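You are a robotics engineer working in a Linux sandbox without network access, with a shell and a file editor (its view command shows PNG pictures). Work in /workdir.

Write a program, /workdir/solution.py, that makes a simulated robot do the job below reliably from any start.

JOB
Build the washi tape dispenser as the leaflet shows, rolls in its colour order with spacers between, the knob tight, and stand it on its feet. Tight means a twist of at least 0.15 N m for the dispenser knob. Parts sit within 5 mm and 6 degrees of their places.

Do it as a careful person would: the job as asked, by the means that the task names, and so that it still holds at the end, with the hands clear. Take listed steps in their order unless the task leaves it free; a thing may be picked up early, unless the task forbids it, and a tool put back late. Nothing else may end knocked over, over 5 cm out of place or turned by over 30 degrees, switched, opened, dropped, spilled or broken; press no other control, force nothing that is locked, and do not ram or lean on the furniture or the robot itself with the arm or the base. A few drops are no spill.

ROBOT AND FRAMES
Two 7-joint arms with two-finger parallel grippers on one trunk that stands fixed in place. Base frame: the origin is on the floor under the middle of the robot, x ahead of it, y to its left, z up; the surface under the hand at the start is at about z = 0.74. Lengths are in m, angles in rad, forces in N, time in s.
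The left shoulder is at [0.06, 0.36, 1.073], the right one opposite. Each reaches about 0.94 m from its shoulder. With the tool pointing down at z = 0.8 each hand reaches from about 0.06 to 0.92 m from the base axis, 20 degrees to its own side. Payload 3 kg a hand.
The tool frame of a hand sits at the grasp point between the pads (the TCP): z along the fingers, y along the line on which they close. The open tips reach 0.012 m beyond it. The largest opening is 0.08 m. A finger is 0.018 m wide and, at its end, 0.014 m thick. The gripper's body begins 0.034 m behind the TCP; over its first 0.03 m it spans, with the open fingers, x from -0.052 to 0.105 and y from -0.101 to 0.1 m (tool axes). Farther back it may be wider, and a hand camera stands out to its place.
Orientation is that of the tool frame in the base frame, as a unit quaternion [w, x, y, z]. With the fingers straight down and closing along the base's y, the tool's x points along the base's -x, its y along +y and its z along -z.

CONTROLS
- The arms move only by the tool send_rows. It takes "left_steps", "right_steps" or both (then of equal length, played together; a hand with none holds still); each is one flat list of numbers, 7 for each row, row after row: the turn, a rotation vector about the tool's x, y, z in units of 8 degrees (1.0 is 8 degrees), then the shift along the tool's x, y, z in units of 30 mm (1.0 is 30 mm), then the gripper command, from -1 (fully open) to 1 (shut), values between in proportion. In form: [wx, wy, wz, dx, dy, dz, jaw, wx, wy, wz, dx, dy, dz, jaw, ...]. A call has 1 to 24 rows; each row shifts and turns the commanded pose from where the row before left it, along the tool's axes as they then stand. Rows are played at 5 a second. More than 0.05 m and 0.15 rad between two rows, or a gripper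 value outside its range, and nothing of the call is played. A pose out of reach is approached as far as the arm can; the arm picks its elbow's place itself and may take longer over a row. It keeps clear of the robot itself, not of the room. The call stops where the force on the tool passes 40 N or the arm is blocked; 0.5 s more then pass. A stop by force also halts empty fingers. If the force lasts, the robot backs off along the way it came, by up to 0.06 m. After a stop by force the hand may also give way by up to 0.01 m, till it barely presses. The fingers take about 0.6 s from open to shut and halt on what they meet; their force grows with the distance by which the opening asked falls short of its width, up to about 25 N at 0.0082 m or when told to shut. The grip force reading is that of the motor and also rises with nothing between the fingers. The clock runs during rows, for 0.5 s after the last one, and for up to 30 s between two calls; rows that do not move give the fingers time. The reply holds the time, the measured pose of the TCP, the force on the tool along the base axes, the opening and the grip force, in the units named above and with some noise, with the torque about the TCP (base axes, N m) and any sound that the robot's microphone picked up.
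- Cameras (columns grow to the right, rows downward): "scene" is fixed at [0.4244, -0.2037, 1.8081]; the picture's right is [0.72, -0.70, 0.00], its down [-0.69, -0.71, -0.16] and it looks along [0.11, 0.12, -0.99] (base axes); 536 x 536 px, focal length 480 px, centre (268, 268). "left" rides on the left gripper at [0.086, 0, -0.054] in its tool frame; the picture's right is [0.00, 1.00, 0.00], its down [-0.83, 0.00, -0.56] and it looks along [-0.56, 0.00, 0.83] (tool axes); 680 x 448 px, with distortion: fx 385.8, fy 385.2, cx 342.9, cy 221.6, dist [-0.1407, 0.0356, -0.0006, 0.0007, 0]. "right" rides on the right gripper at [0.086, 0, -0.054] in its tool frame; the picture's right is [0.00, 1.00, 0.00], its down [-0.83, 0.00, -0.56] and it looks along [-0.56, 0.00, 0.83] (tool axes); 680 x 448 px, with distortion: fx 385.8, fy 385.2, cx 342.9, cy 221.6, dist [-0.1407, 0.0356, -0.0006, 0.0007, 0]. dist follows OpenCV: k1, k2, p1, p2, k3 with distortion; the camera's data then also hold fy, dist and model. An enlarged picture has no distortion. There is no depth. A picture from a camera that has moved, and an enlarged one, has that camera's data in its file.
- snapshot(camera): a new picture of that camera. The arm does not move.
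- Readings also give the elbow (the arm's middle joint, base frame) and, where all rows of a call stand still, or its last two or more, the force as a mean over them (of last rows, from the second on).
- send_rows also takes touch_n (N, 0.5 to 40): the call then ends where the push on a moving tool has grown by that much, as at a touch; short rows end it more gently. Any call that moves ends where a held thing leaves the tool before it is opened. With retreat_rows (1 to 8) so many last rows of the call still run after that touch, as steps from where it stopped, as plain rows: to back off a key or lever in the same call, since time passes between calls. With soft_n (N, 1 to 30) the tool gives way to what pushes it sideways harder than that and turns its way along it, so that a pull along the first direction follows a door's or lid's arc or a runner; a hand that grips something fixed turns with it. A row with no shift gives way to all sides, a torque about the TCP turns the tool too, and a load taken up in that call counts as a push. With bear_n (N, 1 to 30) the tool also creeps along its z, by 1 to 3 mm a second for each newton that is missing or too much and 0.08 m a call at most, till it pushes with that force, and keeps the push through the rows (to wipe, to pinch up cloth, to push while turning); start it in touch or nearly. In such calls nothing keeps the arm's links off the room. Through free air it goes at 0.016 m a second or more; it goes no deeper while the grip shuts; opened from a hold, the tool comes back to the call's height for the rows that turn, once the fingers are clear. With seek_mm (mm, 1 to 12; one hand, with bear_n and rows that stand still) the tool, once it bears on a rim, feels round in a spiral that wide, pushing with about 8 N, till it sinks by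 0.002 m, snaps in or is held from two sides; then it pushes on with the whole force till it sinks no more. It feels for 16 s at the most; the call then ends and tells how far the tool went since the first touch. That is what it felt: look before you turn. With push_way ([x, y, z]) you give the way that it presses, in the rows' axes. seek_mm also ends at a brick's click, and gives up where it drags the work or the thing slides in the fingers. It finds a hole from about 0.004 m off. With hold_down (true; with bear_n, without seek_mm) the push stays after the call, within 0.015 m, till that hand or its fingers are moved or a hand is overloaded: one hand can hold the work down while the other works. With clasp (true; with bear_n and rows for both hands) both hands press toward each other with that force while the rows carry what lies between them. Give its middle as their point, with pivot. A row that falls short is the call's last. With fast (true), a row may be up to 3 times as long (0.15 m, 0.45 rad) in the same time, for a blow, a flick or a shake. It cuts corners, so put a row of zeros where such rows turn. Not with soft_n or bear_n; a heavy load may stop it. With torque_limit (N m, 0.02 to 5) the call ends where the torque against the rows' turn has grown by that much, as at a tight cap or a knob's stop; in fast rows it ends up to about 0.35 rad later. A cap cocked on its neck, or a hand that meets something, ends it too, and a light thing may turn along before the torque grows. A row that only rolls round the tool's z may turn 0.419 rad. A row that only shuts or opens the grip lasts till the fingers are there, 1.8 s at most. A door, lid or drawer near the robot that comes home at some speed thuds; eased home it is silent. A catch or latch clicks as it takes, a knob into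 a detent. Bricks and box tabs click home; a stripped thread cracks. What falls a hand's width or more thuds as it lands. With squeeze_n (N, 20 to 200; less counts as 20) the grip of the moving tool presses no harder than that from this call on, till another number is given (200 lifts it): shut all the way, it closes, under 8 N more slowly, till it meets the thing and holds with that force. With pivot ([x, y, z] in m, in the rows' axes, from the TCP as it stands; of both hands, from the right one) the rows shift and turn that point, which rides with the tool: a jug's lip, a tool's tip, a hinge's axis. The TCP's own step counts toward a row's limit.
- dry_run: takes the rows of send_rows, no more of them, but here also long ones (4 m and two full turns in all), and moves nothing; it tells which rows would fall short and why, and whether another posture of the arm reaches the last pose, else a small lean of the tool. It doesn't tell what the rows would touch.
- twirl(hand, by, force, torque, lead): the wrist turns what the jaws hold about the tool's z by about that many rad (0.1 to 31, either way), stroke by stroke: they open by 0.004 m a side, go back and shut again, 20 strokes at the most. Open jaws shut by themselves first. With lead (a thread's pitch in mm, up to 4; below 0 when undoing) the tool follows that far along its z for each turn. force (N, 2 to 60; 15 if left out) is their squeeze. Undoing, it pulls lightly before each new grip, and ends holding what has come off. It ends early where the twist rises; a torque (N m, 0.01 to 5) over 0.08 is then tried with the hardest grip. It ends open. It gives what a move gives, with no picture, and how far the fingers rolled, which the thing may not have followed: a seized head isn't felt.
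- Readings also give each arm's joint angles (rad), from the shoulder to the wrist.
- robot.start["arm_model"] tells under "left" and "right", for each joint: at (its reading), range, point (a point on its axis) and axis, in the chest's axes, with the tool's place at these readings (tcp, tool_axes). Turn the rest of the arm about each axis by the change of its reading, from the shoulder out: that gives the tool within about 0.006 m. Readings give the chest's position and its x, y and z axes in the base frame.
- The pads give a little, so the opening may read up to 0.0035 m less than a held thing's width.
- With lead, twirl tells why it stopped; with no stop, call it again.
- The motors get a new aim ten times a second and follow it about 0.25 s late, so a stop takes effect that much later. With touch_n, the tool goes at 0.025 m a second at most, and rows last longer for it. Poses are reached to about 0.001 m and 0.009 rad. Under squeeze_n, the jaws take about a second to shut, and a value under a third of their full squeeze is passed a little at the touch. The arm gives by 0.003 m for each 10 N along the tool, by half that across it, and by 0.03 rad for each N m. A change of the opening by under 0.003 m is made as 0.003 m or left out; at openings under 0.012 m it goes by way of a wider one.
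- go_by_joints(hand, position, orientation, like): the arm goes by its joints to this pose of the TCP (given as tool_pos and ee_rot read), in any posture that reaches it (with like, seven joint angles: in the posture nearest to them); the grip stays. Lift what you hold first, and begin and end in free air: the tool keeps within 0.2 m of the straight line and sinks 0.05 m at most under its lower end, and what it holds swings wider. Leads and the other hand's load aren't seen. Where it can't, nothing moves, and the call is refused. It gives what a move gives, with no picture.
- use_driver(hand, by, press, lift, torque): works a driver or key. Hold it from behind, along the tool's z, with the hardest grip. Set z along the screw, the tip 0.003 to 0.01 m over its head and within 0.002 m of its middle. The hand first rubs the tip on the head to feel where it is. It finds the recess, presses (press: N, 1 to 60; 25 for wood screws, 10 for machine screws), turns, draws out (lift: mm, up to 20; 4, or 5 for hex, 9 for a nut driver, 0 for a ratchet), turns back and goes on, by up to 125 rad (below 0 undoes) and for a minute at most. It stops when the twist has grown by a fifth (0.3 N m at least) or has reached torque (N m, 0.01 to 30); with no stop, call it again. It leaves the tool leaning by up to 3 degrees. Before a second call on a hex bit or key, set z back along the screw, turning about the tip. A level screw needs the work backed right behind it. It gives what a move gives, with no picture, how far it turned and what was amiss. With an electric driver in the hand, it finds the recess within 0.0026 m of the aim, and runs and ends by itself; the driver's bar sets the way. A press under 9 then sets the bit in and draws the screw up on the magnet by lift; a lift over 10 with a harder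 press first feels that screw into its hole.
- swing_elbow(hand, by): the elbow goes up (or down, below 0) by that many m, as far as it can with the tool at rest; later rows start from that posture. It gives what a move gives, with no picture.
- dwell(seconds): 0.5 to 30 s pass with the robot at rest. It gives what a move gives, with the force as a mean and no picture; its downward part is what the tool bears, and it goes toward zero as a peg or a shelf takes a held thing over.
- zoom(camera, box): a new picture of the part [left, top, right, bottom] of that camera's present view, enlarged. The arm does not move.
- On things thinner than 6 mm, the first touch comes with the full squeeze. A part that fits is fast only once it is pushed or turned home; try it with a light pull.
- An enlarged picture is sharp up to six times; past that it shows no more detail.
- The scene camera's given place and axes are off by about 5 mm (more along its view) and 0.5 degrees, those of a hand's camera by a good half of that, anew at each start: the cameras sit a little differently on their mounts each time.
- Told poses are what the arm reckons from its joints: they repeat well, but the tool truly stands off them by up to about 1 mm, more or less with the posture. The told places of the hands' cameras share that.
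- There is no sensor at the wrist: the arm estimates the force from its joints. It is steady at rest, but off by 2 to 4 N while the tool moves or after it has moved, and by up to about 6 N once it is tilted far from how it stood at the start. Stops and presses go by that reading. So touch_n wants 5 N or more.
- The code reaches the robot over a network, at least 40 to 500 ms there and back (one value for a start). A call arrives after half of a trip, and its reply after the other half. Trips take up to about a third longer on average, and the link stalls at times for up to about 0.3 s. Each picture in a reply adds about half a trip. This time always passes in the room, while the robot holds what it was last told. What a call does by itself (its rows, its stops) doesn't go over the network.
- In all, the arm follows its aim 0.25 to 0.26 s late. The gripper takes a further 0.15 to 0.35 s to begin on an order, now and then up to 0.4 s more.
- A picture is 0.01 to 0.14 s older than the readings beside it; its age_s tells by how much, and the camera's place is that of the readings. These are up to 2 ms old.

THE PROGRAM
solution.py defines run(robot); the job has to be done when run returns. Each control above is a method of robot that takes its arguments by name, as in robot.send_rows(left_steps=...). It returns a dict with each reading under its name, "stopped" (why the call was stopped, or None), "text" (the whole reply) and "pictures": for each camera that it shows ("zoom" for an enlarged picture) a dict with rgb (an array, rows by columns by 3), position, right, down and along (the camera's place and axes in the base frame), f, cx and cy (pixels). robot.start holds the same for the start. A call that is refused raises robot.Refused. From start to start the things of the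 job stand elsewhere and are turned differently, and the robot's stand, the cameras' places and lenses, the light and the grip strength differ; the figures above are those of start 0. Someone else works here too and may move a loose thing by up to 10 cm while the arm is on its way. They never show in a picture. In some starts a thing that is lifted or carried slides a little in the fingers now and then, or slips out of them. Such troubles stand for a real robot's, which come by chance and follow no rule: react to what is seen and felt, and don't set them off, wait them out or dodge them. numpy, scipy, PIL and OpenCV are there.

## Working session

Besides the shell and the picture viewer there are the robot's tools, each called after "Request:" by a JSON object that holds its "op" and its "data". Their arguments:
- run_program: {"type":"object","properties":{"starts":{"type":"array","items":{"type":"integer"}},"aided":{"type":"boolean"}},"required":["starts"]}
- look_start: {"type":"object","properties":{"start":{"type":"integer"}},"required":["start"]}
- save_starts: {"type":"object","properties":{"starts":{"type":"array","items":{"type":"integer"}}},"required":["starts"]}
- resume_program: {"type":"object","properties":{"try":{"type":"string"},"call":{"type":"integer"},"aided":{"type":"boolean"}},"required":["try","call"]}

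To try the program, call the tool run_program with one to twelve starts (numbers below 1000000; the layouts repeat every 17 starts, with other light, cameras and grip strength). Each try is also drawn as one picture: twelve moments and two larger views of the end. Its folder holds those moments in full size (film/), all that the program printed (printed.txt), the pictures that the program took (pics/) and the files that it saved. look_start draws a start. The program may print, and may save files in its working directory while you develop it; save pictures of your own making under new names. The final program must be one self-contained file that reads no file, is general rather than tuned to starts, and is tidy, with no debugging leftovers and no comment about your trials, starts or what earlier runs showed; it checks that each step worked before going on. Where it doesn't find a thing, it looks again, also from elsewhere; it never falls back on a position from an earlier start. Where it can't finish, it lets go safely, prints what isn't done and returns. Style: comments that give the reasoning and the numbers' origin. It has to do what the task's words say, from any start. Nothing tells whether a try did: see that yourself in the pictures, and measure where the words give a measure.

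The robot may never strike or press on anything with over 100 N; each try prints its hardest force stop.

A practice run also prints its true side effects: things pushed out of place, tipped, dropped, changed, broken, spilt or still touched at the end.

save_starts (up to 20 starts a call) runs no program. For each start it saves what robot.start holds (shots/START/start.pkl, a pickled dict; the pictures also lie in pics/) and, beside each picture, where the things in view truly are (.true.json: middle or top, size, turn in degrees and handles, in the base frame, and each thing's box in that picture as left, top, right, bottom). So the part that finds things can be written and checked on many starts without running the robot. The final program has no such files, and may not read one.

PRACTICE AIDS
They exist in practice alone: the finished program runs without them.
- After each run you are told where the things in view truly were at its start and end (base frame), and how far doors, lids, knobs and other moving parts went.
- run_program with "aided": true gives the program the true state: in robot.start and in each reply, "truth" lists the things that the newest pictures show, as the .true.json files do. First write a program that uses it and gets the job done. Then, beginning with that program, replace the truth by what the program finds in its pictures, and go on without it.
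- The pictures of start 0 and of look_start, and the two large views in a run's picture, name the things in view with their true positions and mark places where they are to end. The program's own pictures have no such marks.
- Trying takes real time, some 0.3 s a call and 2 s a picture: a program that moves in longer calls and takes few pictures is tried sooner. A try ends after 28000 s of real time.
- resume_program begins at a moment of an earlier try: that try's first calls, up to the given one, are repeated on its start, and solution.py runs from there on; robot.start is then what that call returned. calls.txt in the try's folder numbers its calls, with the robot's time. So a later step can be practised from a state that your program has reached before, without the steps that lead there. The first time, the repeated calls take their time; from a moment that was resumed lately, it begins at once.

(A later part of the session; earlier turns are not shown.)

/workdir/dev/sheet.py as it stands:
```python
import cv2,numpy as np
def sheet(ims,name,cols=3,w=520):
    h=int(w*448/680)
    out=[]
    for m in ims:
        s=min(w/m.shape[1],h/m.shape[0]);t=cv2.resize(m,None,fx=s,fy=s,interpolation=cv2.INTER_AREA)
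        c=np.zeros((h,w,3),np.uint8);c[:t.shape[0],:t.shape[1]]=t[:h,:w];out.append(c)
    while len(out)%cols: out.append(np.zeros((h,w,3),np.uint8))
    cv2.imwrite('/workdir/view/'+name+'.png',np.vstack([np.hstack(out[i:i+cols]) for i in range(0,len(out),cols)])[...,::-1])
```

```bash
cd /workdir; sed -n 421,900p src/e_job.py
```

```text
        place = self.axle[:3, 3]
        arm = self.use(min(self.arms, key=lambda arm: span(place, arm.shoulder)))
        if span(place, self.left.shoulder) < 0.78 and self.fitted:
            arm = self.use(self.left)
        turn = wrap(self.site_yaw() - bearing(self.axle[:3, 0]))
        # A leaning hand keeps its camera behind it; an upright one shares the turn out evenly.
        heading = arm.azimuth(place) - 0.5 * turn
        self.inspect_axle(arm, heading)
        place, turn = self.axle[:3, 3], wrap(self.site_yaw() - bearing(self.axle[:3, 0]))
        height, width = self.axle_grip()
        grasp = arm.leaning(place + UP * height, heading)
        arm.gap = width + 0.02
        arm.move(raised(grasp, AXLE_HEIGHT + 0.03 - height))
        if not arm.feel(grasp, 5 * MM) or not arm.close(width):
            raise Retry("the fingers missed the axle")
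        # Carried just clear of the cloth and the trays' rims, it stays upright should it slip.
        way = np.linspace(place, self.site, 8)
        lift = 16 * MM if self.tray_distance(way).min() < 0.068 else 3 * MM
        poses = [frame((self.site - place) * share) @ turned(grasp, place, UP * turn * share)
                 for share in np.linspace(0, 1, 2 + int(abs(turn) / (100 * DEG)))]
        carried = arm.move(*(raised(pose, lift) for pose in poses), step=0.015)
        if carried:
            arm.feel(poses[-1])
        self.axle = standing(arm.tool @ inverse(grasp) @ self.axle)
        arm.open(width + 0.02)
        self.inspect_axle(arm, arm.azimuth(self.axle[:3, 3]))
        if not self.well_placed(tolerance):
            raise Retry("the axle is not yet in its place")

    def axle_grip(self):
        """Height and width of the best hold on the axle as far as it is built."""
        shapes = [part.shape for part in self.fitted]
        if KNOB in shapes:
            return TURNING_HEIGHT, KNOB_WIDTH
        if SIDE in shapes:
            return 139 * MM, 6 * MM  # the stud
        if len(shapes) > 8:
            return 129.5 * MM, 12 * MM  # the neck
        return 109 * MM, 28.6 * MM  # the column, with the stud 7 mm short of the palm

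    # Fitting a part

    def fit(self, part):
        if part.lost_at is not None and span(part.lost_at, self.axle[:3, 3]) < 0.08:
            # A part lost over the axle may have fallen into place.
            if self.is_seated(self.arm_for(self.axle[:3, 3]), part):
                return
        if part.shape is not KNOB:
            self.place_axle()
        arm = self.fetch(part)
        if part.is_ring:
            self.thread(arm)
        else:
            {RAIL: self.insert_rail, SIDE: self.lay_side, KNOB: self.start_knob}[part.shape](arm)
        arm.open(part.width + 0.014)
        if not self.is_seated(arm, part):
            self.lose(part, self.axle[:3, 3], "the part is not in its seat")

    def is_seated(self, arm, part):
        """Looks whether the part sits in its place, and if so counts it as fitted."""
        heading = bearing(self.axle[:3, 0]) if not part.is_ring else arm.azimuth(self.axle[:3, 3])
        arm.travel(arm.leaning(self.axle[:3, 3] + UP * 0.195 - 0.02 * level(heading), heading))
        view = arm.look(apply(self.axle, AXLE.cloud))
        covers = shifted(AXLE.solids + self.seated(), -part.seat[:3, 3])
        seat = self.axle @ part.seat
        tilt = 2 * DEG * (part.shape is RAIL)
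        pose, quality = locate(view, part.shape.behind(covers), seat,
                               [[2 * MM, 2 * MM, 4 * MM, tilt, tilt, 2 * DEG * (part.shape is SIDE)]],
                               [MM, MM, 2 * MM, DEG, DEG, DEG * (part.shape is SIDE)])
        error = apply(pose, part.shape.middle) - apply(seat, part.shape.middle)
        # Seen from above, a height is much less certain than a place.
        if quality < GOOD_FIT or np.linalg.norm(error / [3, 3, 7]) > MM:
            return False
        self.fitted.append(part)
        return True

    def tool_for(self, arm, seat, heading):
        """The tool pose that holds the part at this pose; round parts may be turned any way."""
        if arm.part.shape.round:
            axes = pointing_down(heading)
            axis = axes @ arm.held[:3, 2]
            axes = rotation_by(turn_onto(axis * np.sign(axis[2]), UP)) @ axes
            middle = arm.part.shape.middle
            return frame(apply(seat, middle) - axes @ apply(arm.held, middle), axes)
        return seat @ inverse(arm.held)

    def present(self, arm, heading, height, advance=0.0):
        """Carries the part to a height over its seat and a little beyond it, so that the camera
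        sees past it, and measures the axle from there. Returns the view."""
        for _ in range(3):
            over = frame(UP * height + advance * level(heading)) @ self.axle @ arm.part.seat
            goal = self.tool_for(arm, over, heading)
            if not arm.can_take(goal):
                raise Retry("the axle is out of reach")
            arm.travel(goal, self.carrying_height(arm))
            self.check_held(arm)
            before = self.axle
            view = self.measure_held(arm, arm.look())
            view.blockers.append((arm.part.shape.solids, view.tool @ arm.held))
            if self.see_axle(view):
                return view
            fits = find(view, self.dispenser(), before, 0.12)
            if not fits:
                break
            self.axle = standing(fits[0][0])
        self.let_go()
        self.hunt_axle()
        raise Retry("the axle has moved")

    def close_up(self, arm, shape, pose, points=None):
        """A finer measure of a seat, from an enlarged picture of it or of these points of it."""
        view = arm.look(apply(pose, shape.cloud if points is None else points), 8 * MM)
        view.blockers.append((arm.part.shape.solids, view.tool @ arm.held))
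        turn, tilt = DEG * (not shape.round), 0.3 * DEG * (shape is RAIL)
        pose, quality = locate(view, shape, pose, [[2 * MM, 2 * MM, 0, 0, 0, 2 * turn]],
                               [MM, MM, 0.3 * MM, tilt, tilt, turn])
        if quality < GOOD_FIT:
            raise Retry("the seat cannot be made out")
        return pose

    def line_up(self, arm, seat, heading, height):
        """Holds the part at a height straight over the seat, as measured in the fingers there."""
        over = raised(seat, height)
        for _ in range(3):
            goal = self.tool_for(arm, over, heading)
            arm.move(goal, step=0.02)
            self.measure_held(arm)
            needed = self.tool_for(arm, over, heading)
            if np.linalg.norm(apply(needed @ inverse(goal), over[:3, 3]) - over[:3, 3]) < 3 * MM:
                break
        arm.move(needed)
        arm.correct(needed, over[:3, 3], 0.35 * MM)

    def lower(self, arm, depth, step=2 * MM):
        """Lowers the part until it touches. Returns how much of the depth is left."""
        bottom = arm.tool[2, 3] - depth
        arm.feel(raised(arm.aim, -depth), step)
        self.check_held(arm)
        return arm.tool[2, 3] - bottom

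    def thread(self, arm):
        """Passes a ring over the axle as far as the palm allows; it slides the rest of the way."""
        part, heading = arm.part, arm.azimuth(self.axle[:3, 3])
        if part.shape is SPACER:  # white like the cloth, it only shows against a tray
            heading = bearing(self.trays[self.other(arm).side][:3, 3] - self.axle[:3, 3])
        top = AXLE_HEIGHT - part.seat[2, 3]
        self.present(arm, heading, top + 0.035, 0.01)
        seat = self.axle @ part.seat
        # The stud may come within 5 mm of the palm, which begins 34 mm behind the grasp point.
        stud_depth = (arm.held[2, 3] + 29 * MM) / abs(arm.held[2, 2])
        above_shoulder, release = 119 * MM - part.seat[2, 3], max(top - stud_depth, MM)
        goal = self.tool_for(arm, raised(seat, above_shoulder), heading)
        arm.move(raised(goal, 0.025), goal, step=0.02)
        arm.correct(goal, goal[:3, 3], 0.8 * MM)
        if self.lower(arm, above_shoulder - release, 4 * MM) > 3 * MM:
            raise Retry("the ring caught on the axle's shoulder")

    def insert_rail(self, arm):
        part = arm.part
        heading = bearing(-self.axle[:3, :3] @ part.seat[:3, 3])  # rolls behind, not in the way
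        self.present(arm, heading, AXLE_HEIGHT + 0.02)
        if not arm.feel(self.tool_for(arm, raised(self.axle @ part.seat, 0.03), heading), 5 * MM):
            raise Retry("the rail met something on the way down")
        self.measure_held(arm)
        self.axle = self.close_up(arm, Shape([BASE], self.seated() + [COLUMN]), self.axle)
        self.line_up(arm, self.axle @ part.seat, heading, 11 * MM)
        if self.lower(arm, 11 * MM) > 3 * MM:
            raise Retry("the rail missed its hole")

    def lay_side(self, arm):
        part, rail = arm.part, self.fitted[-1]
        heading = heading_of(self.axle @ part.seat @ inverse(arm.held))
        self.present(arm, heading, 0.135, 0.008)  # the plate hides all that is nearer
        neck = self.close_up(arm, Shape(AXLE_TOP, self.seated()), self.axle)
        pose = self.close_up(arm, RAIL, self.axle @ rail.seat, RAIL.cloud[RAIL.cloud[:, 2] > 0.07])
        # Both holes share what the rail's top and the neck are off their nominal distance.
        ends = np.array([neck[:3, 3], apply(pose, [0, 0, 0.119])])
        yaw = bearing(ends[1] - ends[0]) - bearing(rail.seat[:3, 3])
        seat = upright([*ends.mean(0)[:2], TABLE], yaw) @ frame(-rail.seat[:3, 3] * [0.5, 0.5, 0])
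        self.line_up(arm, seat @ part.seat, heading, 22 * MM)
        if self.lower(arm, 22 * MM) > 3 * MM:
            raise Retry("the side caught on the neck or the rail")

    def start_knob(self, arm):
        """Sets the knob on the stud, where its thread takes hold 4.5 mm down."""
        part, heading = arm.part, arm.azimuth(self.axle[:3, 3])
        self.present(arm, heading, 0.04, 0.03)
        stud = self.close_up(arm, Shape(AXLE_TOP[3:], self.seated()), self.axle)
        self.line_up(arm, stud @ part.seat, heading, 7 * MM)
        if self.lower(arm, 8 * MM, 1.5 * MM) > 4 * MM:
            raise Retry("the knob missed the stud")

    # Tightening

    def tighten(self):
        """Screws the knob down in strokes, pressing so that the cloth holds the dispenser still.

        The cloth holds 0.014 N m for each newton, and then lets the dispenser turn along. When
        that happens under 26 N, the knob has taken twice the twist asked for; as it can never
        take much more, the thread is safe. The arm's own torque reading is too noisy for this.
        """
        arm = self.use(self.left)
        self.inspect_axle(arm, bearing(self.axle[:3, 0]))
        arm.gap = KNOB_WIDTH + 0.012
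        grasp = arm.leaning(self.axle[:3, 3] + UP * TURNING_HEIGHT, heading_of(arm.aim))
        arm.move(raised(grasp, 0.025))
        if not arm.feel(grasp, 5 * MM):
            raise Retry("the fingers met something on the way down")
        for _ in range(12):  # the thread takes six turns, which are eight strokes
            if self.stroke(arm, 10, 280 * DEG) and self.stroke(arm, 26, 45 * DEG):
                self.fitted[-1].seat = frame(UP * 125 * MM)
                return
        raise Retry("the knob does not come tight")

    def stroke(self, arm, press, angle):
        """Grips the knob, presses (N) and turns it. Returns whether the dispenser turned along."""
        def rolls(turn, row):
            count = int(np.ceil(abs(turn) / row))
            return [np.r_[0, 0, 0, 0, 0, turn / count] for _ in range(count)]

        grasp = arm.leaning(self.axle[:3, 3] + UP * TURNING_HEIGHT, heading_of(arm.aim))
        back = max(angle - (arm.wrist - arm.wrist_range[0] - 0.15), 0)
        arm.play(arm.rows(arm.aim, grasp, 0.02) + rolls(-back, 0.41))
        if not arm.close(KNOB_WIDTH, 200):
            raise Retry("the fingers missed the knob")
        idle = arm.push
        for _ in range(3):
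            missing = press - (arm.push - idle)
            if missing > 0.1 * press + 1:  # arm and pads together give by 0.6 mm for 1 N
                arm.move(raised(arm.aim, -missing * 0.55 * MM), step=4 * MM)
        pressed = arm.push - idle > 0.75 * press
        pressed &= arm.play(rolls(angle, angle / 12)) is None
        arm.move(raised(arm.aim, grasp[2, 3] - arm.aim[2, 3]))
        arm.open(KNOB_WIDTH + 0.012)
        seat = self.fitted[-2].seat
        knob = shifted(KNOB.solids, self.fitted[-1].seat[:3, 3] - seat[:3, 3])
        side, quality = locate_resting(arm.look(), Shape(SIDE.solids, knob), self.axle @ seat,
                                       3 * MM, np.pi)
        if quality < GOOD_FIT:
            raise Retry("the side cannot be made out")
        before, self.axle = self.axle, standing(side)
        return pressed and abs(wrap(bearing(self.axle[:3, 0]) - bearing(before[:3, 0]))) > 8 * DEG

    # Standing it up

    def stand(self):
        """Tips the dispenser over its base plate's foot edge, holding it by the knob.

        The hand leans by 52 deg at first and by 38 deg the other way at the end, which keeps
        the palm off the table. Swivelling by 55 deg on the way keeps both ends within reach.
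        """
        arm = self.use(self.left)
        self.place_axle(12 * DEG)
        self.inspect_axle(arm, bearing(self.axle[:3, 0]))
        heading = bearing(-self.axle[:3, 1])
        grasp = frame(self.axle[:3, 3] + UP * 143.5 * MM, pointing_down(heading, 52 * DEG))
        arm.gap = 0.05
        arm.travel(grasp @ frame([0, 0, -0.04]), CLEAR + 0.02)
        if not arm.feel(grasp, 5 * MM) or not arm.close(KNOB_WIDTH, 200):
            raise Retry("the fingers missed the knob")
        held = inverse(grasp) @ self.axle
        end = np.array([max(self.site[0], self.front() + 0.09), self.middle_of_gap(), TABLE])
        swivel = wrap(arm.azimuth(end) - 120 * DEG - heading)
        poses = [self.tipped(share, swivel, end) for share in np.linspace(0, 1, 25)]
        rows = [row for start, goal in zip(poses, poses[1:])
                for row in arm.rows(start @ inverse(held), goal @ inverse(held), 0.02)]
        arm.play(rows)
        arm.open(0.05)
        arm.move(arm.aim @ frame([0, 0, -0.05]))
        arm.move(raised(arm.aim, CLEAR - arm.aim[2, 3]))
        if not self.is_standing(poses[-1]):
            self.hunt_axle()
            raise Retry("the dispenser has dropped back on its base plate")

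    def middle_of_gap(self):
        places = self.site + lattice([0, 0.06, 0], 5 * MM)
        return places[self.tray_distance(places).argmax(), 1]

    def tipped(self, share, swivel, end):
        """The axle's pose part of the way over. The foot edge stays on the table and glides back
        once the weight has passed over it, so that the dispenser ends centred on the end point."""
        foot = apply(self.axle, [0, -FOOT, 0])
        pose = turned(self.axle, foot, self.axle[:3, 0] * share * np.pi / 2)
        pose = turned(pose, foot, UP * swivel * share)
        last_foot = end - 0.065 * level(bearing(-self.axle[:3, 1]) + swivel)
        return frame((last_foot - foot) * share ** 2) @ pose

    def is_standing(self, pose):
        shape = self.dispenser()
        for view, _ in itertools.islice(self.lookouts(apply(pose, UP * 0.07)), 3):
            _, quality = locate_resting(view, Shape(shape.solids, shape.covers, (0, 0, 70)), pose,
                                        0.03, 20 * DEG)
            if quality > GOOD_FIT:
                return True
        return False


def run(robot):
    job = Job(robot)
    try:
        job.build()
    except (Failure, robot.Refused) as trouble:
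        print(f"Stopped: {trouble}. Not done: {'; '.join(job.todo)}.")
        job.let_go()
    for arm in job.arms:
        job.park(arm)
```

```bash
cd /workdir; ls runs; cat dev/log.sh dev/trace.py dev/pics.py dev/replay.py
```

```text
002_start3
003_start1
004_start1
005_start1
006_start1
007_start1
008_start1
009_start1
010_start1
011_start2
011_start3
012_start2
012_start3
013_start1
013_start2
013_start4
013_start6
014_start0
014_start1
014_start10
014_start11
014_start12
014_start13
014_start14
014_start16
014_start3
014_start7
014_start8
014_start9
#!/bin/bash
# log.sh RUN from to : dev log between two call numbers
awk -v a=$2 -v b=$3 '/^\[/{split(substr($1,2),x," ");n=x[1]+0} n>=a && n<=b' /workdir/runs/$1/log.txt | sed 's/ w=[0-9]*//; s/dispenser //' | cut -c1-${4:-170}
"""dev: trace.py RUN a-b side : per call summary"""
import sys,numpy as np
sys.path.insert(0,'/workdir/dev')
from pics import load
np.set_printoptions(precision=3,suppress=True,linewidth=200)
L=load(sys.argv[1]);a,b=map(int,sys.argv[2].split('-'));s=sys.argv[3] if len(sys.argv)>3 else 'left'
want=sys.argv[4].split(',') if len(sys.argv)>4 else ['axle','knob']
for n,(name,kw,r) in enumerate(L):
    if a<=n<=b:
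        st=np.array(kw.get(s+'_steps',[])).reshape(-1,7)
        d=f"{len(st)}r sh{(st[:,3:6].sum(0)*30).round(1)} t{(st[:,:3].sum(0)*8).round(0)} j{st[-1,6]:.2f}" if len(st) else ''
        o={k:v for k,v in kw.items() if 'steps' not in k and k!='box'}
        tr=' '.join(f"{t['name'].split()[-1]}{(np.array(t['centre'])*1e3).round(1)}y{t['yaw']}t{t['tilt']}" for t in r.get('truth') or [] if any(w in t['name'] for w in want)) if name!='send_rows' else ''
        if s+'_tool_pos' not in r: print(n,name,tr); continue
        print(n,f"{r.get('clock',0):.0f}",name[:4],d,o or '','p',(np.array(r[s+'_tool_pos'])*1e3).round(1),'F',r[s+'_ft_force'],'M',r[s+'_moment'],'op',r[s+'_opening'],r[s+'_finger_force'],'STOP' if r.get('stopped') else '',tr)
"""dev: pics.py RUN a-b,c : sheet of recorded pictures"""
import sys,pickle,cv2,numpy as np
sys.path.insert(0,'/workdir/dev')
from sheet import sheet
def load(run):
    out=[]
    with open(f'/workdir/runs/{run}/rec.pkl','rb') as f:
        while True:
            try: out.append(pickle.load(f))
            except EOFError: return out
if __name__=='__main__':
    L=load(sys.argv[1]); rng=[tuple(map(int,w.split('-'))) for w in sys.argv[2].split(',')]
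    ims=[]
    for n,(name,kw,r) in enumerate(L):
        if any(a[0]<=n<=a[-1] for a in rng):
            for k,p in r.get('pictures',{}).items():
                im=cv2.imdecode(p['rgb'],1); cv2.putText(im,f'{n} {k}',(5,22),0,.7,(0,0,0),4);cv2.putText(im,f'{n} {k}',(5,22),0,.7,(255,255,0),2); ims.append(im)
    print(len(ims)); sheet(ims[:12],'pics',3 if len(ims)>4 else 2,600 if len(ims)>4 else 680)
"""dev: replays a recorded run offline with the solution that made it (or the current sources) and shows fits.
usage: replay.py RUN filter(comma list of caller names or call numbers a-b) [cur] """
import sys,glob,re,os,io,contextlib
run_name=sys.argv[1]; want=sys.argv[2].split(',') if len(sys.argv)>2 else []
cur='cur' in sys.argv[3:]
if cur: src=''.join(open(f).read() for f in sorted(glob.glob('/workdir/src/[a-z]_*.py')))
else: src=open(f'/workdir/runs/{run_name}/solution.py').read()
open('/tmp/rep.py','w').write(src)
exec(compile(src,'/tmp/rep.py','exec'))
sys.path.insert(0,'/workdir/dev')
from sheet import sheet
lib=open('/workdir/dev/lib.py').read(); exec(lib[lib.index('def overlay'):])
log=_load(f'/workdir/runs/{run_name}/rec.pkl')
_R[0]=_Recorder(None,log,10**6)
buf=io.StringIO()
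try:
    with contextlib.redirect_stdout(sys.stdout if 'v' in sys.argv[3:] else buf): _run(_R[0])
except SystemExit as e: print(e)
rng=[tuple(map(int,w.split('-'))) for w in want if w[0].isdigit()]; names=[w for w in want if not w[0].isdigit()]
ims=[]
for n,caller,view,shape,fit,bl in _FITS:
    if names and caller not in names: continue
    if rng and not any(r[0]<=n<=r[-1] for r in rng): continue
    view.blockers=bl
    im=crop(view,shape,fit); cv2.putText(im,f'{n} {caller}',(5,im.shape[0]-8),0,.6,(0,0,0),4);cv2.putText(im,f'{n} {caller}',(5,im.shape[0]-8),0,.6,(255,255,0),1); ims.append(im)
print(len(ims),'fits')
if ims: sheet(ims[:12],'rep',3 if len(ims)>4 else 2,600)
```

```bash
cd /workdir; grep -n "" runs/014_start7/log.txt | sed -n '/plan_grasp rail/,$p' | cut -c1-230 | head -150
```

```text
137:[192 t=309 w=570] plan_grasp rail [780.9 311.8 746.5] yaw 0.0 tilt 0.0 heading -4 (0, 0.029)
138:      fit fetch q=0.94 c=0.98 moved [-0.4  7.2 -0.9]
139:[197 t=316 w=580] close left True 0.0125 F -0.2
140:      fit measure_held q=0.86 c=1.00 moved [0.2 0.2 0.1]
141:[199 t=320 w=591] measure_held [-0.8  0.  -0.1] axis [0.  0.1] true tape rail d=[ 0.6  0.8 -2.6] yaw -76.0 tilt 0
142:      fit see_axle q=0.99 c=0.96 moved [-0.6  0.8 -0.3]
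143:[199 t=320 w=591] see_axle True [675.   -7.6 740. ] yaw -5.9 tilt 0.0 true dispenser axle d=[-0.6  0.7  0. ] yaw -96.0 tilt 0
144:      fit measure_held q=0.86 c=0.93 moved [-0.1  0.1  0.1]
145:[202 t=327 w=606] measure_held [-0.6  0.1 -0.2] axis [0.1 0.1] true tape rail d=[ 0.6  0.5 -1.7] yaw -76.0 tilt 0
146:      fit close_up q=0.99 c=1.00 moved [ 0.4 -0.2 -0.6]
147:[203 t=327 w=609] close_up [675.4  -7.8 739.4] yaw -5.8 tilt 0.0
148:      fit measure_held q=0.84 c=0.98 moved [-0.1  0.   0.1]
149:[205 t=328 w=612] measure_held [-0.4  0.1 -0.3] axis [0.2 0.1] true tape rail d=[-0.4  0.7 -2.2] yaw -76.0 tilt 0
150:[209 t=332 w=618] correct err [-0.61 -0.38  0.3 ]
151:[210 t=333 w=624] lower left -0.3 F 1.3
152:      fit is_seated q=0.88 c=0.89 moved [-0.5 -0.2 -1. ]
153:[213 t=336 w=632] is_seated rail True ======
154:[214 t=339 w=635] plan_grasp side [ 771.9 -276.7  750.4] yaw -89.9 tilt 0.0 heading -90 (0, 0.07200000000000001)
155:      fit fetch q=1.00 c=1.00 moved [-0.3  2.6 -1.6]
156:[219 t=348 w=647] close right True 0.0551 F 0.3
157:      fit measure_held q=0.80 c=0.66 moved [-4.4  1.3 -1.8]
158:[221 t=352 w=657] measure_held [4.7 0.8 2.2] axis [ 0.5 -0.4] true dispenser side d=[ 2.6  0.9 -3.5] yaw -95.0 tilt 1
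159:      fit see_axle q=0.97 c=0.83 moved [-0.8  0.4 -0. ]
160:[221 t=352 w=658] see_axle True [674.6  -7.4 740. ] yaw -6.3 tilt 0.0 true dispenser axle d=[-1.  1. -0.] yaw -96.0 tilt 0
161:      fit close_up q=0.77 c=0.97 moved [-0.4 -0.6 -0.2]
162:[222 t=352 w=660] close_up [674.2  -7.9 739.8] yaw -6.3 tilt 0.0
163:      fit close_up q=0.98 c=0.81 moved [-0.3 -0.6 -0.2]
164:[223 t=352 w=662] close_up [630.  -10.9 740.8] yaw -6.3 tilt 0.3
165:      fit measure_held q=0.88 c=0.85 moved [-3.1  0.4 -1.6]
166:[225 t=355 w=667] measure_held [8.1 0.9 3.8] axis [2.2 0.3] true dispenser side d=[ 2.6  0.5 -2.6] yaw -96.0 tilt 2
167:      fit measure_held q=0.91 c=0.74 moved [-0.   0.   0.1]
168:[227 t=356 w=670] measure_held [8.1 1.  3.7] axis [2.2 0.3] true dispenser side d=[ 3.1  0.8 -3.7] yaw -96.0 tilt 1
169:[231 t=359 w=675] correct err [ 0.79 -0.05 -1.15]
170:[232 t=362 w=683] lower left 0.5 F 1.0
171:      fit is_seated q=0.96 c=1.00 moved [ 0.  -0.2 -3. ]
172:[235 t=364 w=689] is_seated side True ======
173:[236 t=368 w=693] plan_grasp knob [789.4 216.8 743.8] yaw 0.0 tilt 0.0 heading -11 (0, 0.046)
174:      fit fetch q=0.99 c=1.00 moved [-0.4  7.7 -1. ]
175:[241 t=375 w=704] close left True 0.029 F 0.1
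176:      fit measure_held q=0.00 c=0.59 moved [ 0.5 -0.2 -0.8]
177:fit the knob: the part cannot be made out in the fingers
178:[247 t=387 w=728] plan_grasp knob [789.  224.5 742.8] yaw 0.0 tilt 0.0 heading -11 (0, 0.046)
179:      fit fetch q=0.99 c=1.00 moved [ 0.8 -0.4 -0.5]
180:[252 t=393 w=738] close left True 0.029 F 2.0
181:      fit measure_held q=0.93 c=0.65 moved [ 0.3 -0.  -0.1]
182:[254 t=397 w=747] measure_held [-0.3  0.1 -0.2] axis [-0.4 -0.2] true dispenser knob d=[-0.8  1.2 -1.6] yaw -105.0 tilt 0
183:      fit see_axle q=0.96 c=0.79 moved [ 0.1 -0.6 -2.1]
184:[254 t=397 w=748] see_axle True [674.7  -8.  740. ] yaw -5.8 tilt 0.0 true dispenser axle d=[-0.9  0.3  0. ] yaw -96.0 tilt 0
185:      fit close_up q=0.97 c=1.00 moved [-0.1  0.3 -0.1]
186:[255 t=397 w=751] close_up [674.6  -7.7 739.9] yaw -5.8 tilt 0.0
187:      fit measure_held q=0.86 c=0.62 moved [0.  0.1 0.1]
188:[257 t=399 w=755] measure_held [-0.2  0.2 -0.3] axis [-0.4  0. ] true dispenser knob d=[-0.3  0.9 -2. ] yaw -105.0 tilt 1
189:[261 t=403 w=761] correct err [-0.11 -0.82 -0.42]
190:[262 t=404 w=771] lower left 0.0 F 0.0
191:      fit is_seated q=0.96 c=0.97 moved [-0.2 -0.4 -1.3]
192:[265 t=407 w=783] is_seated knob True ======
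193:      fit see_axle q=0.97 c=0.91 moved [-0.  -0.5 -1.5]
194:[267 t=408 w=786] see_axle True [674.7  -8.5 740. ] yaw -6.0 tilt 0.0 true dispenser axle d=[-0.9  0.8  0. ] yaw -96.0 tilt 0
195:[271 t=415 w=803] close left True 0.0294 F 0.1
196:      fit stroke q=0.91 c=0.78 moved [ 1.5  0.7 -0. ]
197:[277 t=421 w=882] stroke (10, 4.886921905584122) False q7 -3.211 [676.3  -7.8 740. ] yaw -5.7 tilt 0.0 true dispenser knob d=[ 0.3  0.2 -2. ] yaw -25.0 tilt 0
198:[279 t=426 w=902] close left True 0.0294 F 0.0
199:      fit stroke q=0.83 c=0.95 moved [ 0.5 -1.7  0.3]
200:[284 t=433 w=995] stroke (10, 4.886921905584122) False q7 -3.484 [676.7  -9.5 740. ] yaw -9.3 tilt 0.0 true dispenser knob d=[-0.3 -1.5 -2. ] yaw 55.0 tilt 0
201:[286 t=439 w=1028] close left True 0.0294 F 1.2
202:      fit stroke q=0.89 c=0.97 moved [-0.5 -1.7 -0.1]
203:[291 t=445 w=1107] stroke (10, 4.886921905584122) False q7 -3.489 [676.3 -11.2 740. ] yaw -11.5 tilt 0.0 true dispenser knob d=[-0.7 -1.2 -1. ] yaw 135.0 tilt 0
204:[293 t=450 w=1130] close left True 0.029 F 2.1
205:      fit stroke q=0.93 c=0.94 moved [-0.6 -0.5  0.4]
206:[298 t=457 w=1242] stroke (10, 4.886921905584122) False q7 -3.489 [675.6 -11.8 740. ] yaw -15.8 tilt 0.0 true dispenser knob d=[-0.4 -0.8  0. ] yaw -146.0 tilt 0
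207:[300 t=462 w=1260] close left True 0.029 F 0.3
208:      fit stroke q=0.96 c=0.97 moved [-0.5 -0.4  0.2]
209:[305 t=469 w=1342] stroke (10, 4.886921905584122) True q7 -3.491 [675.1 -12.2 740. ] yaw -24.5 tilt 0.0 true dispenser knob d=[-0.9 -1.2  1. ] yaw -65.0 tilt 0
210:[307 t=472 w=1357] close left True 0.029 F 0.7
211:      fit stroke q=0.95 c=0.95 moved [ 1.2  1.7 -0.5]
212:[313 t=481 w=1462] stroke (26, 0.7853981633974483) True q7 -3.506 [676.3 -10.5 740. ] yaw -38.6 tilt 0.0 true dispenser knob d=[0.3 0.5 1. ] yaw -113.0 tilt 0
213:      fit see_axle q=0.67 c=0.79 moved [-0.5  0.5  0.4]
214:[317 t=493 w=1478] see_axle True [675.8 -10.  740. ] yaw -40.1 tilt 0.0 true dispenser axle d=[1.9 4.5 0. ] yaw -113.0 tilt 0
215:[320 t=498 w=1496] close left True 0.0294 F 1.3
216:      fit see_axle q=0.68 c=0.70 moved [ 0.1 -0.6 -0.1]
217:[325 t=504 w=1539] see_axle True [677.2  -7.5 740. ] yaw -5.5 tilt 0.0 true dispenser axle d=[-0.5  4.7  0. ] yaw -79.0 tilt 0
218:      fit see_axle q=0.76 c=0.80 moved [-0.1 -0.3 -0.1]
219:[327 t=506 w=1544] see_axle True [677.   -7.9 740. ] yaw -5.5 tilt 0.0 true dispenser axle d=[-0.6  4.3 -0. ] yaw -79.0 tilt 0
220:[330 t=515 w=1569] close left True 0.0287 F 3.4
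221:   ! 331 ['stopped in row 24 (left hand): the held thing left the tool; the commanded pose is now the measured one']
222:      fit is_standing q=0.46 c=0.64 moved [ 9.7 23.  -3.1]
223:      fit is_standing q=0.00 c=0.54 moved [10.7 22.8  1.7]
224:      fit is_standing q=0.51 c=0.65 moved [ 7.3 22.6 -0.3]
225:[341 t=537 w=1720] is_standing False
226:Stopped: the axle was not found standing. Not done: stand the dispenser on its feet.
227:end wall 13:32:40
```

```bash
cd /workdir; python dev/trace.py 014_start7 265-327 left axle,knob,side,rail | cut -c1-330
```

```text
265 zoom axle[663. -10. 808.]y-96.0t0 rail[630. -13. 802.]y-76.0t0 side[662. -10. 861.]y-96.0t1 knob[675.  -9. 880.]y-105.0t0
266 408 send 1r sh[-29.9   0.   -5.2] t[-0.  0. -0.] j-0.10  p [683.8  -8.6 942. ] F [-1.3, -1.0, -0.3] M [0.05, -0.25, -0.08] op 0.0439 0.0  
267 snapshot axle[663. -10. 808.]y-96.0t0 rail[630. -13. 802.]y-76.0t0 side[662. -10. 861.]y-96.0t1 knob[675.  -9. 880.]y-105.0t0
268 411 send 1r sh[ 9.4 -0.7 32.9] t[ 0. -0.  0.] j-0.05  p [674.9  -8.4 908.4] F [0.2, -1.4, -0.1] M [0.04, 0.02, -0.05] op 0.0409 0.0  
269 412 send 6r sh[-0.  0. 25.] t[ 0. -0. -0.] j-0.05 {'touch_n': 10.0} p [674.9  -8.2 883.4] F [1.0, -1.4, 1.4] M [0.04, 0.15, 0.14] op 0.0409 0.1  
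270 414 send 4r sh[0. 0. 0.] t[  0.  -0. -50.] j-0.05  p [675.2  -7.7 883.3] F [0.9, -0.3, -0.4] M [0.04, 0.12, -0.01] op 0.0409 0.0  
271 415 send 1r sh[0. 0. 0.] t[0. 0. 0.] j1.00 {'squeeze_n': 200} p [675.1  -7.9 883.4] F [0.9, -1.2, 0.1] M [0.09, 0.14, 0.08] op 0.0294 20.9  
272 416 send 2r sh[-0.  -0.   5.5] t[0. 0. 0.] j1.00  p [675.7  -8.4 883.1] F [-0.2, -0.9, 8.0] M [0.19, 0.34, 0.05] op 0.0294 21.4  
273 416 send 1r sh[-0.  -0.   1.2] t[0. 0. 0.] j1.00  p [675.7  -8.7 883.2] F [-1.8, 0.2, 10.5] M [0.32, 0.4, 0.01] op 0.0294 21.1  
274 420 send 12r sh[0. 0. 0.] t[  0.   0. 280.] j1.00  p [675.7  -9.7 882.4] F [0.2, -0.7, 9.7] M [-0.05, 0.22, 0.08] op 0.0294 20.9  
275 420 send 1r sh[-0.   0.  -6.7] t[0. 0. 0.] j1.00  p [674.9  -9.  882.8] F [0.9, -2.1, -1.1] M [0.14, 0.13, -0.01] op 0.0294 21.0  
276 421 send 1r sh[0. 0. 0.] t[0. 0. 0.] j-0.05  p [675.1  -8.7 883.2] F [1.1, -2.3, -1.2] M [0.17, 0.09, -0.06] op 0.0422 0.1  
277 snapshot axle[663.  -8. 808.]y-96.0t0 rail[631. -11. 802.]y-76.0t0 side[663.  -8. 861.]y-96.0t0 knob[676.  -8. 879.]y-25.0t0
278 425 send 13r sh[ 0.3 -1.7 -0. ] t[   0.    0. -264.] j-0.05  p [677.2  -7.4 883.8] F [-1.5, -1.8, 0.0] M [0.22, -0.3, -0.04] op 0.0422 0.0  
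279 426 send 1r sh[0. 0. 0.] t[0. 0. 0.] j1.00 {'squeeze_n': 200} p [677.   -7.7 883.7] F [-1.9, -1.5, 0.0] M [0.21, -0.2, -0.1] op 0.0294 21.2  
280 427 send 2r sh[-0.  -0.   5.5] t[0. 0. 0.] j1.00  p [677.4  -7.8 883.6] F [-4.0, 0.1, 8.1] M [0.28, -0.14, -0.12] op 0.0294 20.8  
281 430 send 12r sh[0. 0. 0.] t[  0.   0. 280.] j1.00  p [677.6  -7.4 882.4] F [1.8, -1.3, 6.1] M [0.12, 0.0, -0.04] op 0.0294 21.0  
282 432 send 1r sh[-0.   0.  -5.5] t[0. 0. 0.] j1.00  p [676.7  -7.9 883.8] F [-0.3, -0.6, -0.8] M [0.08, -0.07, 0.02] op 0.0294 20.8  
283 433 send 1r sh[0. 0. 0.] t[0. 0. 0.] j-0.05  p [676.9  -7.8 884.2] F [-0.6, -1.3, -1.5] M [0.09, 0.0, 0.02] op 0.0422 0.0  
284 snapshot axle[664.  -8. 808.]y-99.0t0 rail[632.  -9. 802.]y-78.0t0 side[664.  -8. 861.]y-99.0t1 knob[677.  -8. 879.]y55.0t0
285 436 send 13r sh[ 1.8  0.1 -0. ] t[   0.   -0. -279.] j-0.05  p [677.   -9.3 884.9] F [-0.6, -2.1, -0.2] M [0.18, -0.04, 0.0] op 0.0422 0.1  
286 439 send 1r sh[0. 0. 0.] t[0. 0. 0.] j1.00 {'squeeze_n': 200} p [677.5  -8.8 884.4] F [0.7, -1.4, 1.2] M [0.15, 0.13, -0.03] op 0.0294 20.7  
287 440 send 2r sh[-0.  -0.   5.5] t[0. 0. 0.] j1.00  p [677.8  -9.2 884.2] F [-1.4, 0.2, 9.5] M [0.18, 0.05, -0.03] op 0.0294 20.7  
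288 443 send 12r sh[0. 0. 0.] t[  0.   0. 280.] j1.00  p [677.8 -10.8 882.8] F [-1.6, -2.3, 7.3] M [0.23, -0.06, 0.05] op 0.0294 20.9  
289 444 send 1r sh[-0.   0.  -5.5] t[0. 0. 0.] j1.00  p [677.  -10.  883.1] F [0.3, -2.6, 0.1] M [0.19, -0.15, 0.03] op 0.0294 21.2  
290 445 send 1r sh[0. 0. 0.] t[0. 0. 0.] j-0.05  p [676.8 -10.1 884.2] F [0.2, -1.0, 0.0] M [0.09, -0.03, 0.03] op 0.0422 0.0  
291 snapshot axle[664.  -9. 808.]y-101.0t0 rail[632.  -9. 802.]y-81.0t0 side[664. -10. 861.]y-102.0t1 knob[677. -10. 878.]y135.0t0
292 448 send 13r sh[ 1.5  1.  -0. ] t[   0.    0. -279.] j-0.05  p [676.4 -10.9 883.6] F [0.0, -2.0, 1.1] M [0.04, 0.01, -0.04] op 0.0422 0.1  
293 450 send 1r sh[0. 0. 0.] t[0. 0. 0.] j1.00 {'squeeze_n': 200} p [676.6 -11.  883.7] F [-0.8, -0.6, 2.1] M [0.01, -0.05, -0.03] op 0.029 21.1  
294 451 send 2r sh[-0.  -0.   5.5] t[0. 0. 0.] j1.00  p [677.4 -11.  883.7] F [-2.4, 1.7, 10.3] M [-0.06, 0.04, -0.04] op 0.029 20.7  
295 454 send 12r sh[0. 0. 0.] t[  0.   0. 280.] j1.00  p [677.1 -12.4 882.5] F [-0.4, -1.6, 7.0] M [-0.07, 0.11, 0.18] op 0.029 21.0  
296 455 send 1r sh[-0.   0.  -5.5] t[0. 0. 0.] j1.00  p [676.3 -11.4 884.1] F [1.6, -0.8, -0.4] M [0.03, 0.05, 0.07] op 0.029 20.9  
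297 457 send 1r sh[0. 0. 0.] t[0. 0. 0.] j-0.05  p [676.5 -11.5 883.7] F [0.5, -1.2, 0.4] M [0.09, 0.02, 0.07] op 0.0419 0.0  
298 snapshot axle[663.  -9. 808.]y-105.0t0 rail[631.  -7. 802.]y-85.0t0 side[663.  -9. 861.]y-106.0t1 knob[676. -11. 877.]y-146.0t0
299 460 send 13r sh[ 0.3  0.8 -0. ] t[   0.    0. -279.] j-0.05  p [676.  -11.4 883.4] F [-0.4, -2.2, 1.2] M [0.06, -0.08, 0.11] op 0.0419 0.1  
300 462 send 1r sh[0. 0. 0.] t[0. 0. 0.] j1.00 {'squeeze_n': 200} p [676.  -11.6 883.3] F [0.5, -1.9, 0.3] M [0.02, 0.05, -0.02] op 0.029 20.9  
301 463 send 2r sh[-0.  -0.   5.5] t[0. 0. 0.] j1.00  p [676.4 -11.8 883.2] F [-2.0, -0.2, 8.5] M [0.08, 0.11, -0.01] op 0.029 21.4  
302 466 send 12r sh[0. 0. 0.] t[  0.   0. 280.] j1.00  p [676.2 -12.4 882.2] F [-0.6, -1.8, 7.0] M [0.14, -0.11, 0.11] op 0.029 19.9  
303 467 send 1r sh[-0.   0.  -5.5] t[0. 0. 0.] j1.00  p [675.7 -11.6 883.6] F [-0.7, -1.5, 0.9] M [0.03, -0.06, 0.06] op 0.029 20.7  
304 469 send 1r sh[0. 0. 0.] t[0. 0. 0.] j-0.05  p [675.6 -11.7 883.5] F [-0.1, -0.7, 1.3] M [-0.11, -0.05, 0.05] op 0.0422 0.1  
305 snapshot axle[663.  -8. 808.]y-113.0t0 rail[631.  -1. 802.]y-92.0t0 side[663.  -8. 861.]y-115.0t0 knob[676. -11. 876.]y-65.0t0
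306 471 send 3r sh[ 0.3  0.6 -0. ] t[  0.   0. -45.] j-0.05  p [675.2 -11.5 884.3] F [0.4, -0.9, 1.4] M [0.06, 0.08, 0.01] op 0.0422 0.0  
307 472 send 1r sh[0. 0. 0.] t[0. 0. 0.] j1.00 {'squeeze_n': 200} p [675.6 -12.  883.6] F [1.4, -1.4, 0.7] M [-0.03, 0.25, -0.03] op 0.029 20.7  
308 474 send 4r sh[ 0.  -0.  14.3] t[0. 0. 0.] j1.00  p [677.3 -12.8 879.9] F [0.2, 0.1, 17.5] M [0.11, 0.23, 0.05] op 0.029 21.1  
309 475 send 2r sh[ 0.  -0.   5.1] t[0. 0. 0.] j1.00  p [677.3 -13.  879.7] F [-1.5, 1.5, 26.3] M [0.08, 0.25, 0.02] op 0.029 20.6  
310 478 send 12r sh[0. 0. 0.] t[ 0.  0. 45.] j1.00  p [676.8 -14.1 876.6] F [0.2, 0.4, 20.1] M [-0.01, 0.68, 0.09] op 0.029 20.5  
311 479 send 1r sh[ -0.    0.  -19.4] t[0. 0. 0.] j1.00  p [676.  -12.5 884.2] F [0.7, -1.5, -0.7] M [0.16, 0.08, -0.08] op 0.029 21.1  
312 481 send 1r sh[0. 0. 0.] t[0. 0. 0.] j-0.05  p [675.4 -12.  884.2] F [-0.1, -1.5, 0.4] M [0.17, 0.02, -0.02] op 0.0422 0.0  
313 snapshot axle[663.  -8. 808.]y-113.0t0 rail[634.   5. 803.]y-97.0t6 side[665.  -4. 861.]y-129.0t0 knob[676. -11. 876.]y-113.0t0
314 487 send 24r sh[ -26.1 -154.   -59.2] t[  -0.    0. -146.] j-0.05  p [658.1 193.7 943.5] F [0.0, -1.0, 2.0] M [0.01, -0.07, 0.08] op 0.0422 0.1  
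315 490 send 15r sh[114.2  57.9  -8.3] t[   0.    0. -106.] j-0.05  p [646.  342.5 953.1] F [-0.1, -3.2, 0.1] M [0.25, -0.25, -0.02] op 0.0422 0.0  
316 493 send 11r sh[-167.9 -310.5   11. ] t[ 0.  0. 46.] j-0.05  p [683.9 -18.2 941.2] F [-0.3, -0.2, 0.2] M [-0.13, -0.05, -0.04] op 0.0422 0.0  
317 snapshot axle[663.  -8. 808.]y-113.0t0 rail[634.   5. 803.]y-97.0t6 side[665.  -4. 861.]y-129.0t0 knob[676. -11. 876.]y-113.0t0
318 495 send 2r sh[11.1 -0.3 34. ] t[ 0. -0.  0.] j-0.25  p [676.   -9.8 906.4] F [-0.1, -0.5, -0.7] M [-0.11, -0.1, 0.13] op 0.0502 0.2  
319 497 send 5r sh[ 0.  -0.  23.5] t[ 0. -0. -0.] j-0.25 {'touch_n': 10.0} p [676.   -9.2 883.6] F [-0.1, -1.2, 1.3] M [0.09, 0.0, 0.26] op 0.0502 0.1  
320 498 send 1r sh[0. 0. 0.] t[0. 0. 0.] j1.00 {'squeeze_n': 20} p [675.8  -9.4 883.6] F [-0.3, -1.3, 1.3] M [0.09, -0.01, 0.24] op 0.0294 20.8  
321 500 send 7r sh[ 1.1  2.4 -3. ] t[  0.  -0. -34.] j1.00  p [676.7  -7.5 886. ] F [0.5, -0.7, -3.0] M [0.02, -0.03, -0.1] op 0.0294 21.4  
322 501 send 1r sh[-0.  0.  3.] t[-0. -0. -0.] j1.00 {'touch_n': 10.0} p [676.8  -7.2 883.7] F [0.0, -0.3, -0.3] M [-0.04, -0.08, 0.05] op 0.0294 20.9  
323 502 send 1r sh[0. 0. 0.] t[0. 0. 0.] j-0.25  p [676.8  -7.2 883.8] F [-0.1, -0.2, 0.4] M [-0.04, -0.05, 0.03] op 0.0502 0.0  
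324 504 send 6r sh[-10.5  -1.4 -57.5] t[ 0. -0. 18.] j-0.25  p [685.7 -12.1 941.4] F [-0.2, -1.3, -1.9] M [0.12, 0.02, 0.07] op 0.0502 0.2  
325 snapshot axle[665. -13. 808.]y-79.0t0 rail[634. -19. 803.]y-63.0t6 side[665.  -9. 861.]y-94.0t0 knob[678.  -9. 876.]y-79.0t0
326 506 send 4r sh[-0.   3.8  0.1] t[  0.   0. -25.] j-0.25  p [687.5  -8.2 941.3] F [-0.1, -0.5, -0.6] M [-0.08, -0.01, -0.01] op 0.0502 0.1  
327 snapshot axle[665. -13. 808.]y-79.0t0 rail[634. -19. 803.]y-63.0t6 side[665.  -9. 861.]y-94.0t0 knob[678.  -9. 876.]y-79.0t0
```

```bash
cd /workdir; python dev/pics.py 014_start7 265-327
```

```text
11
```

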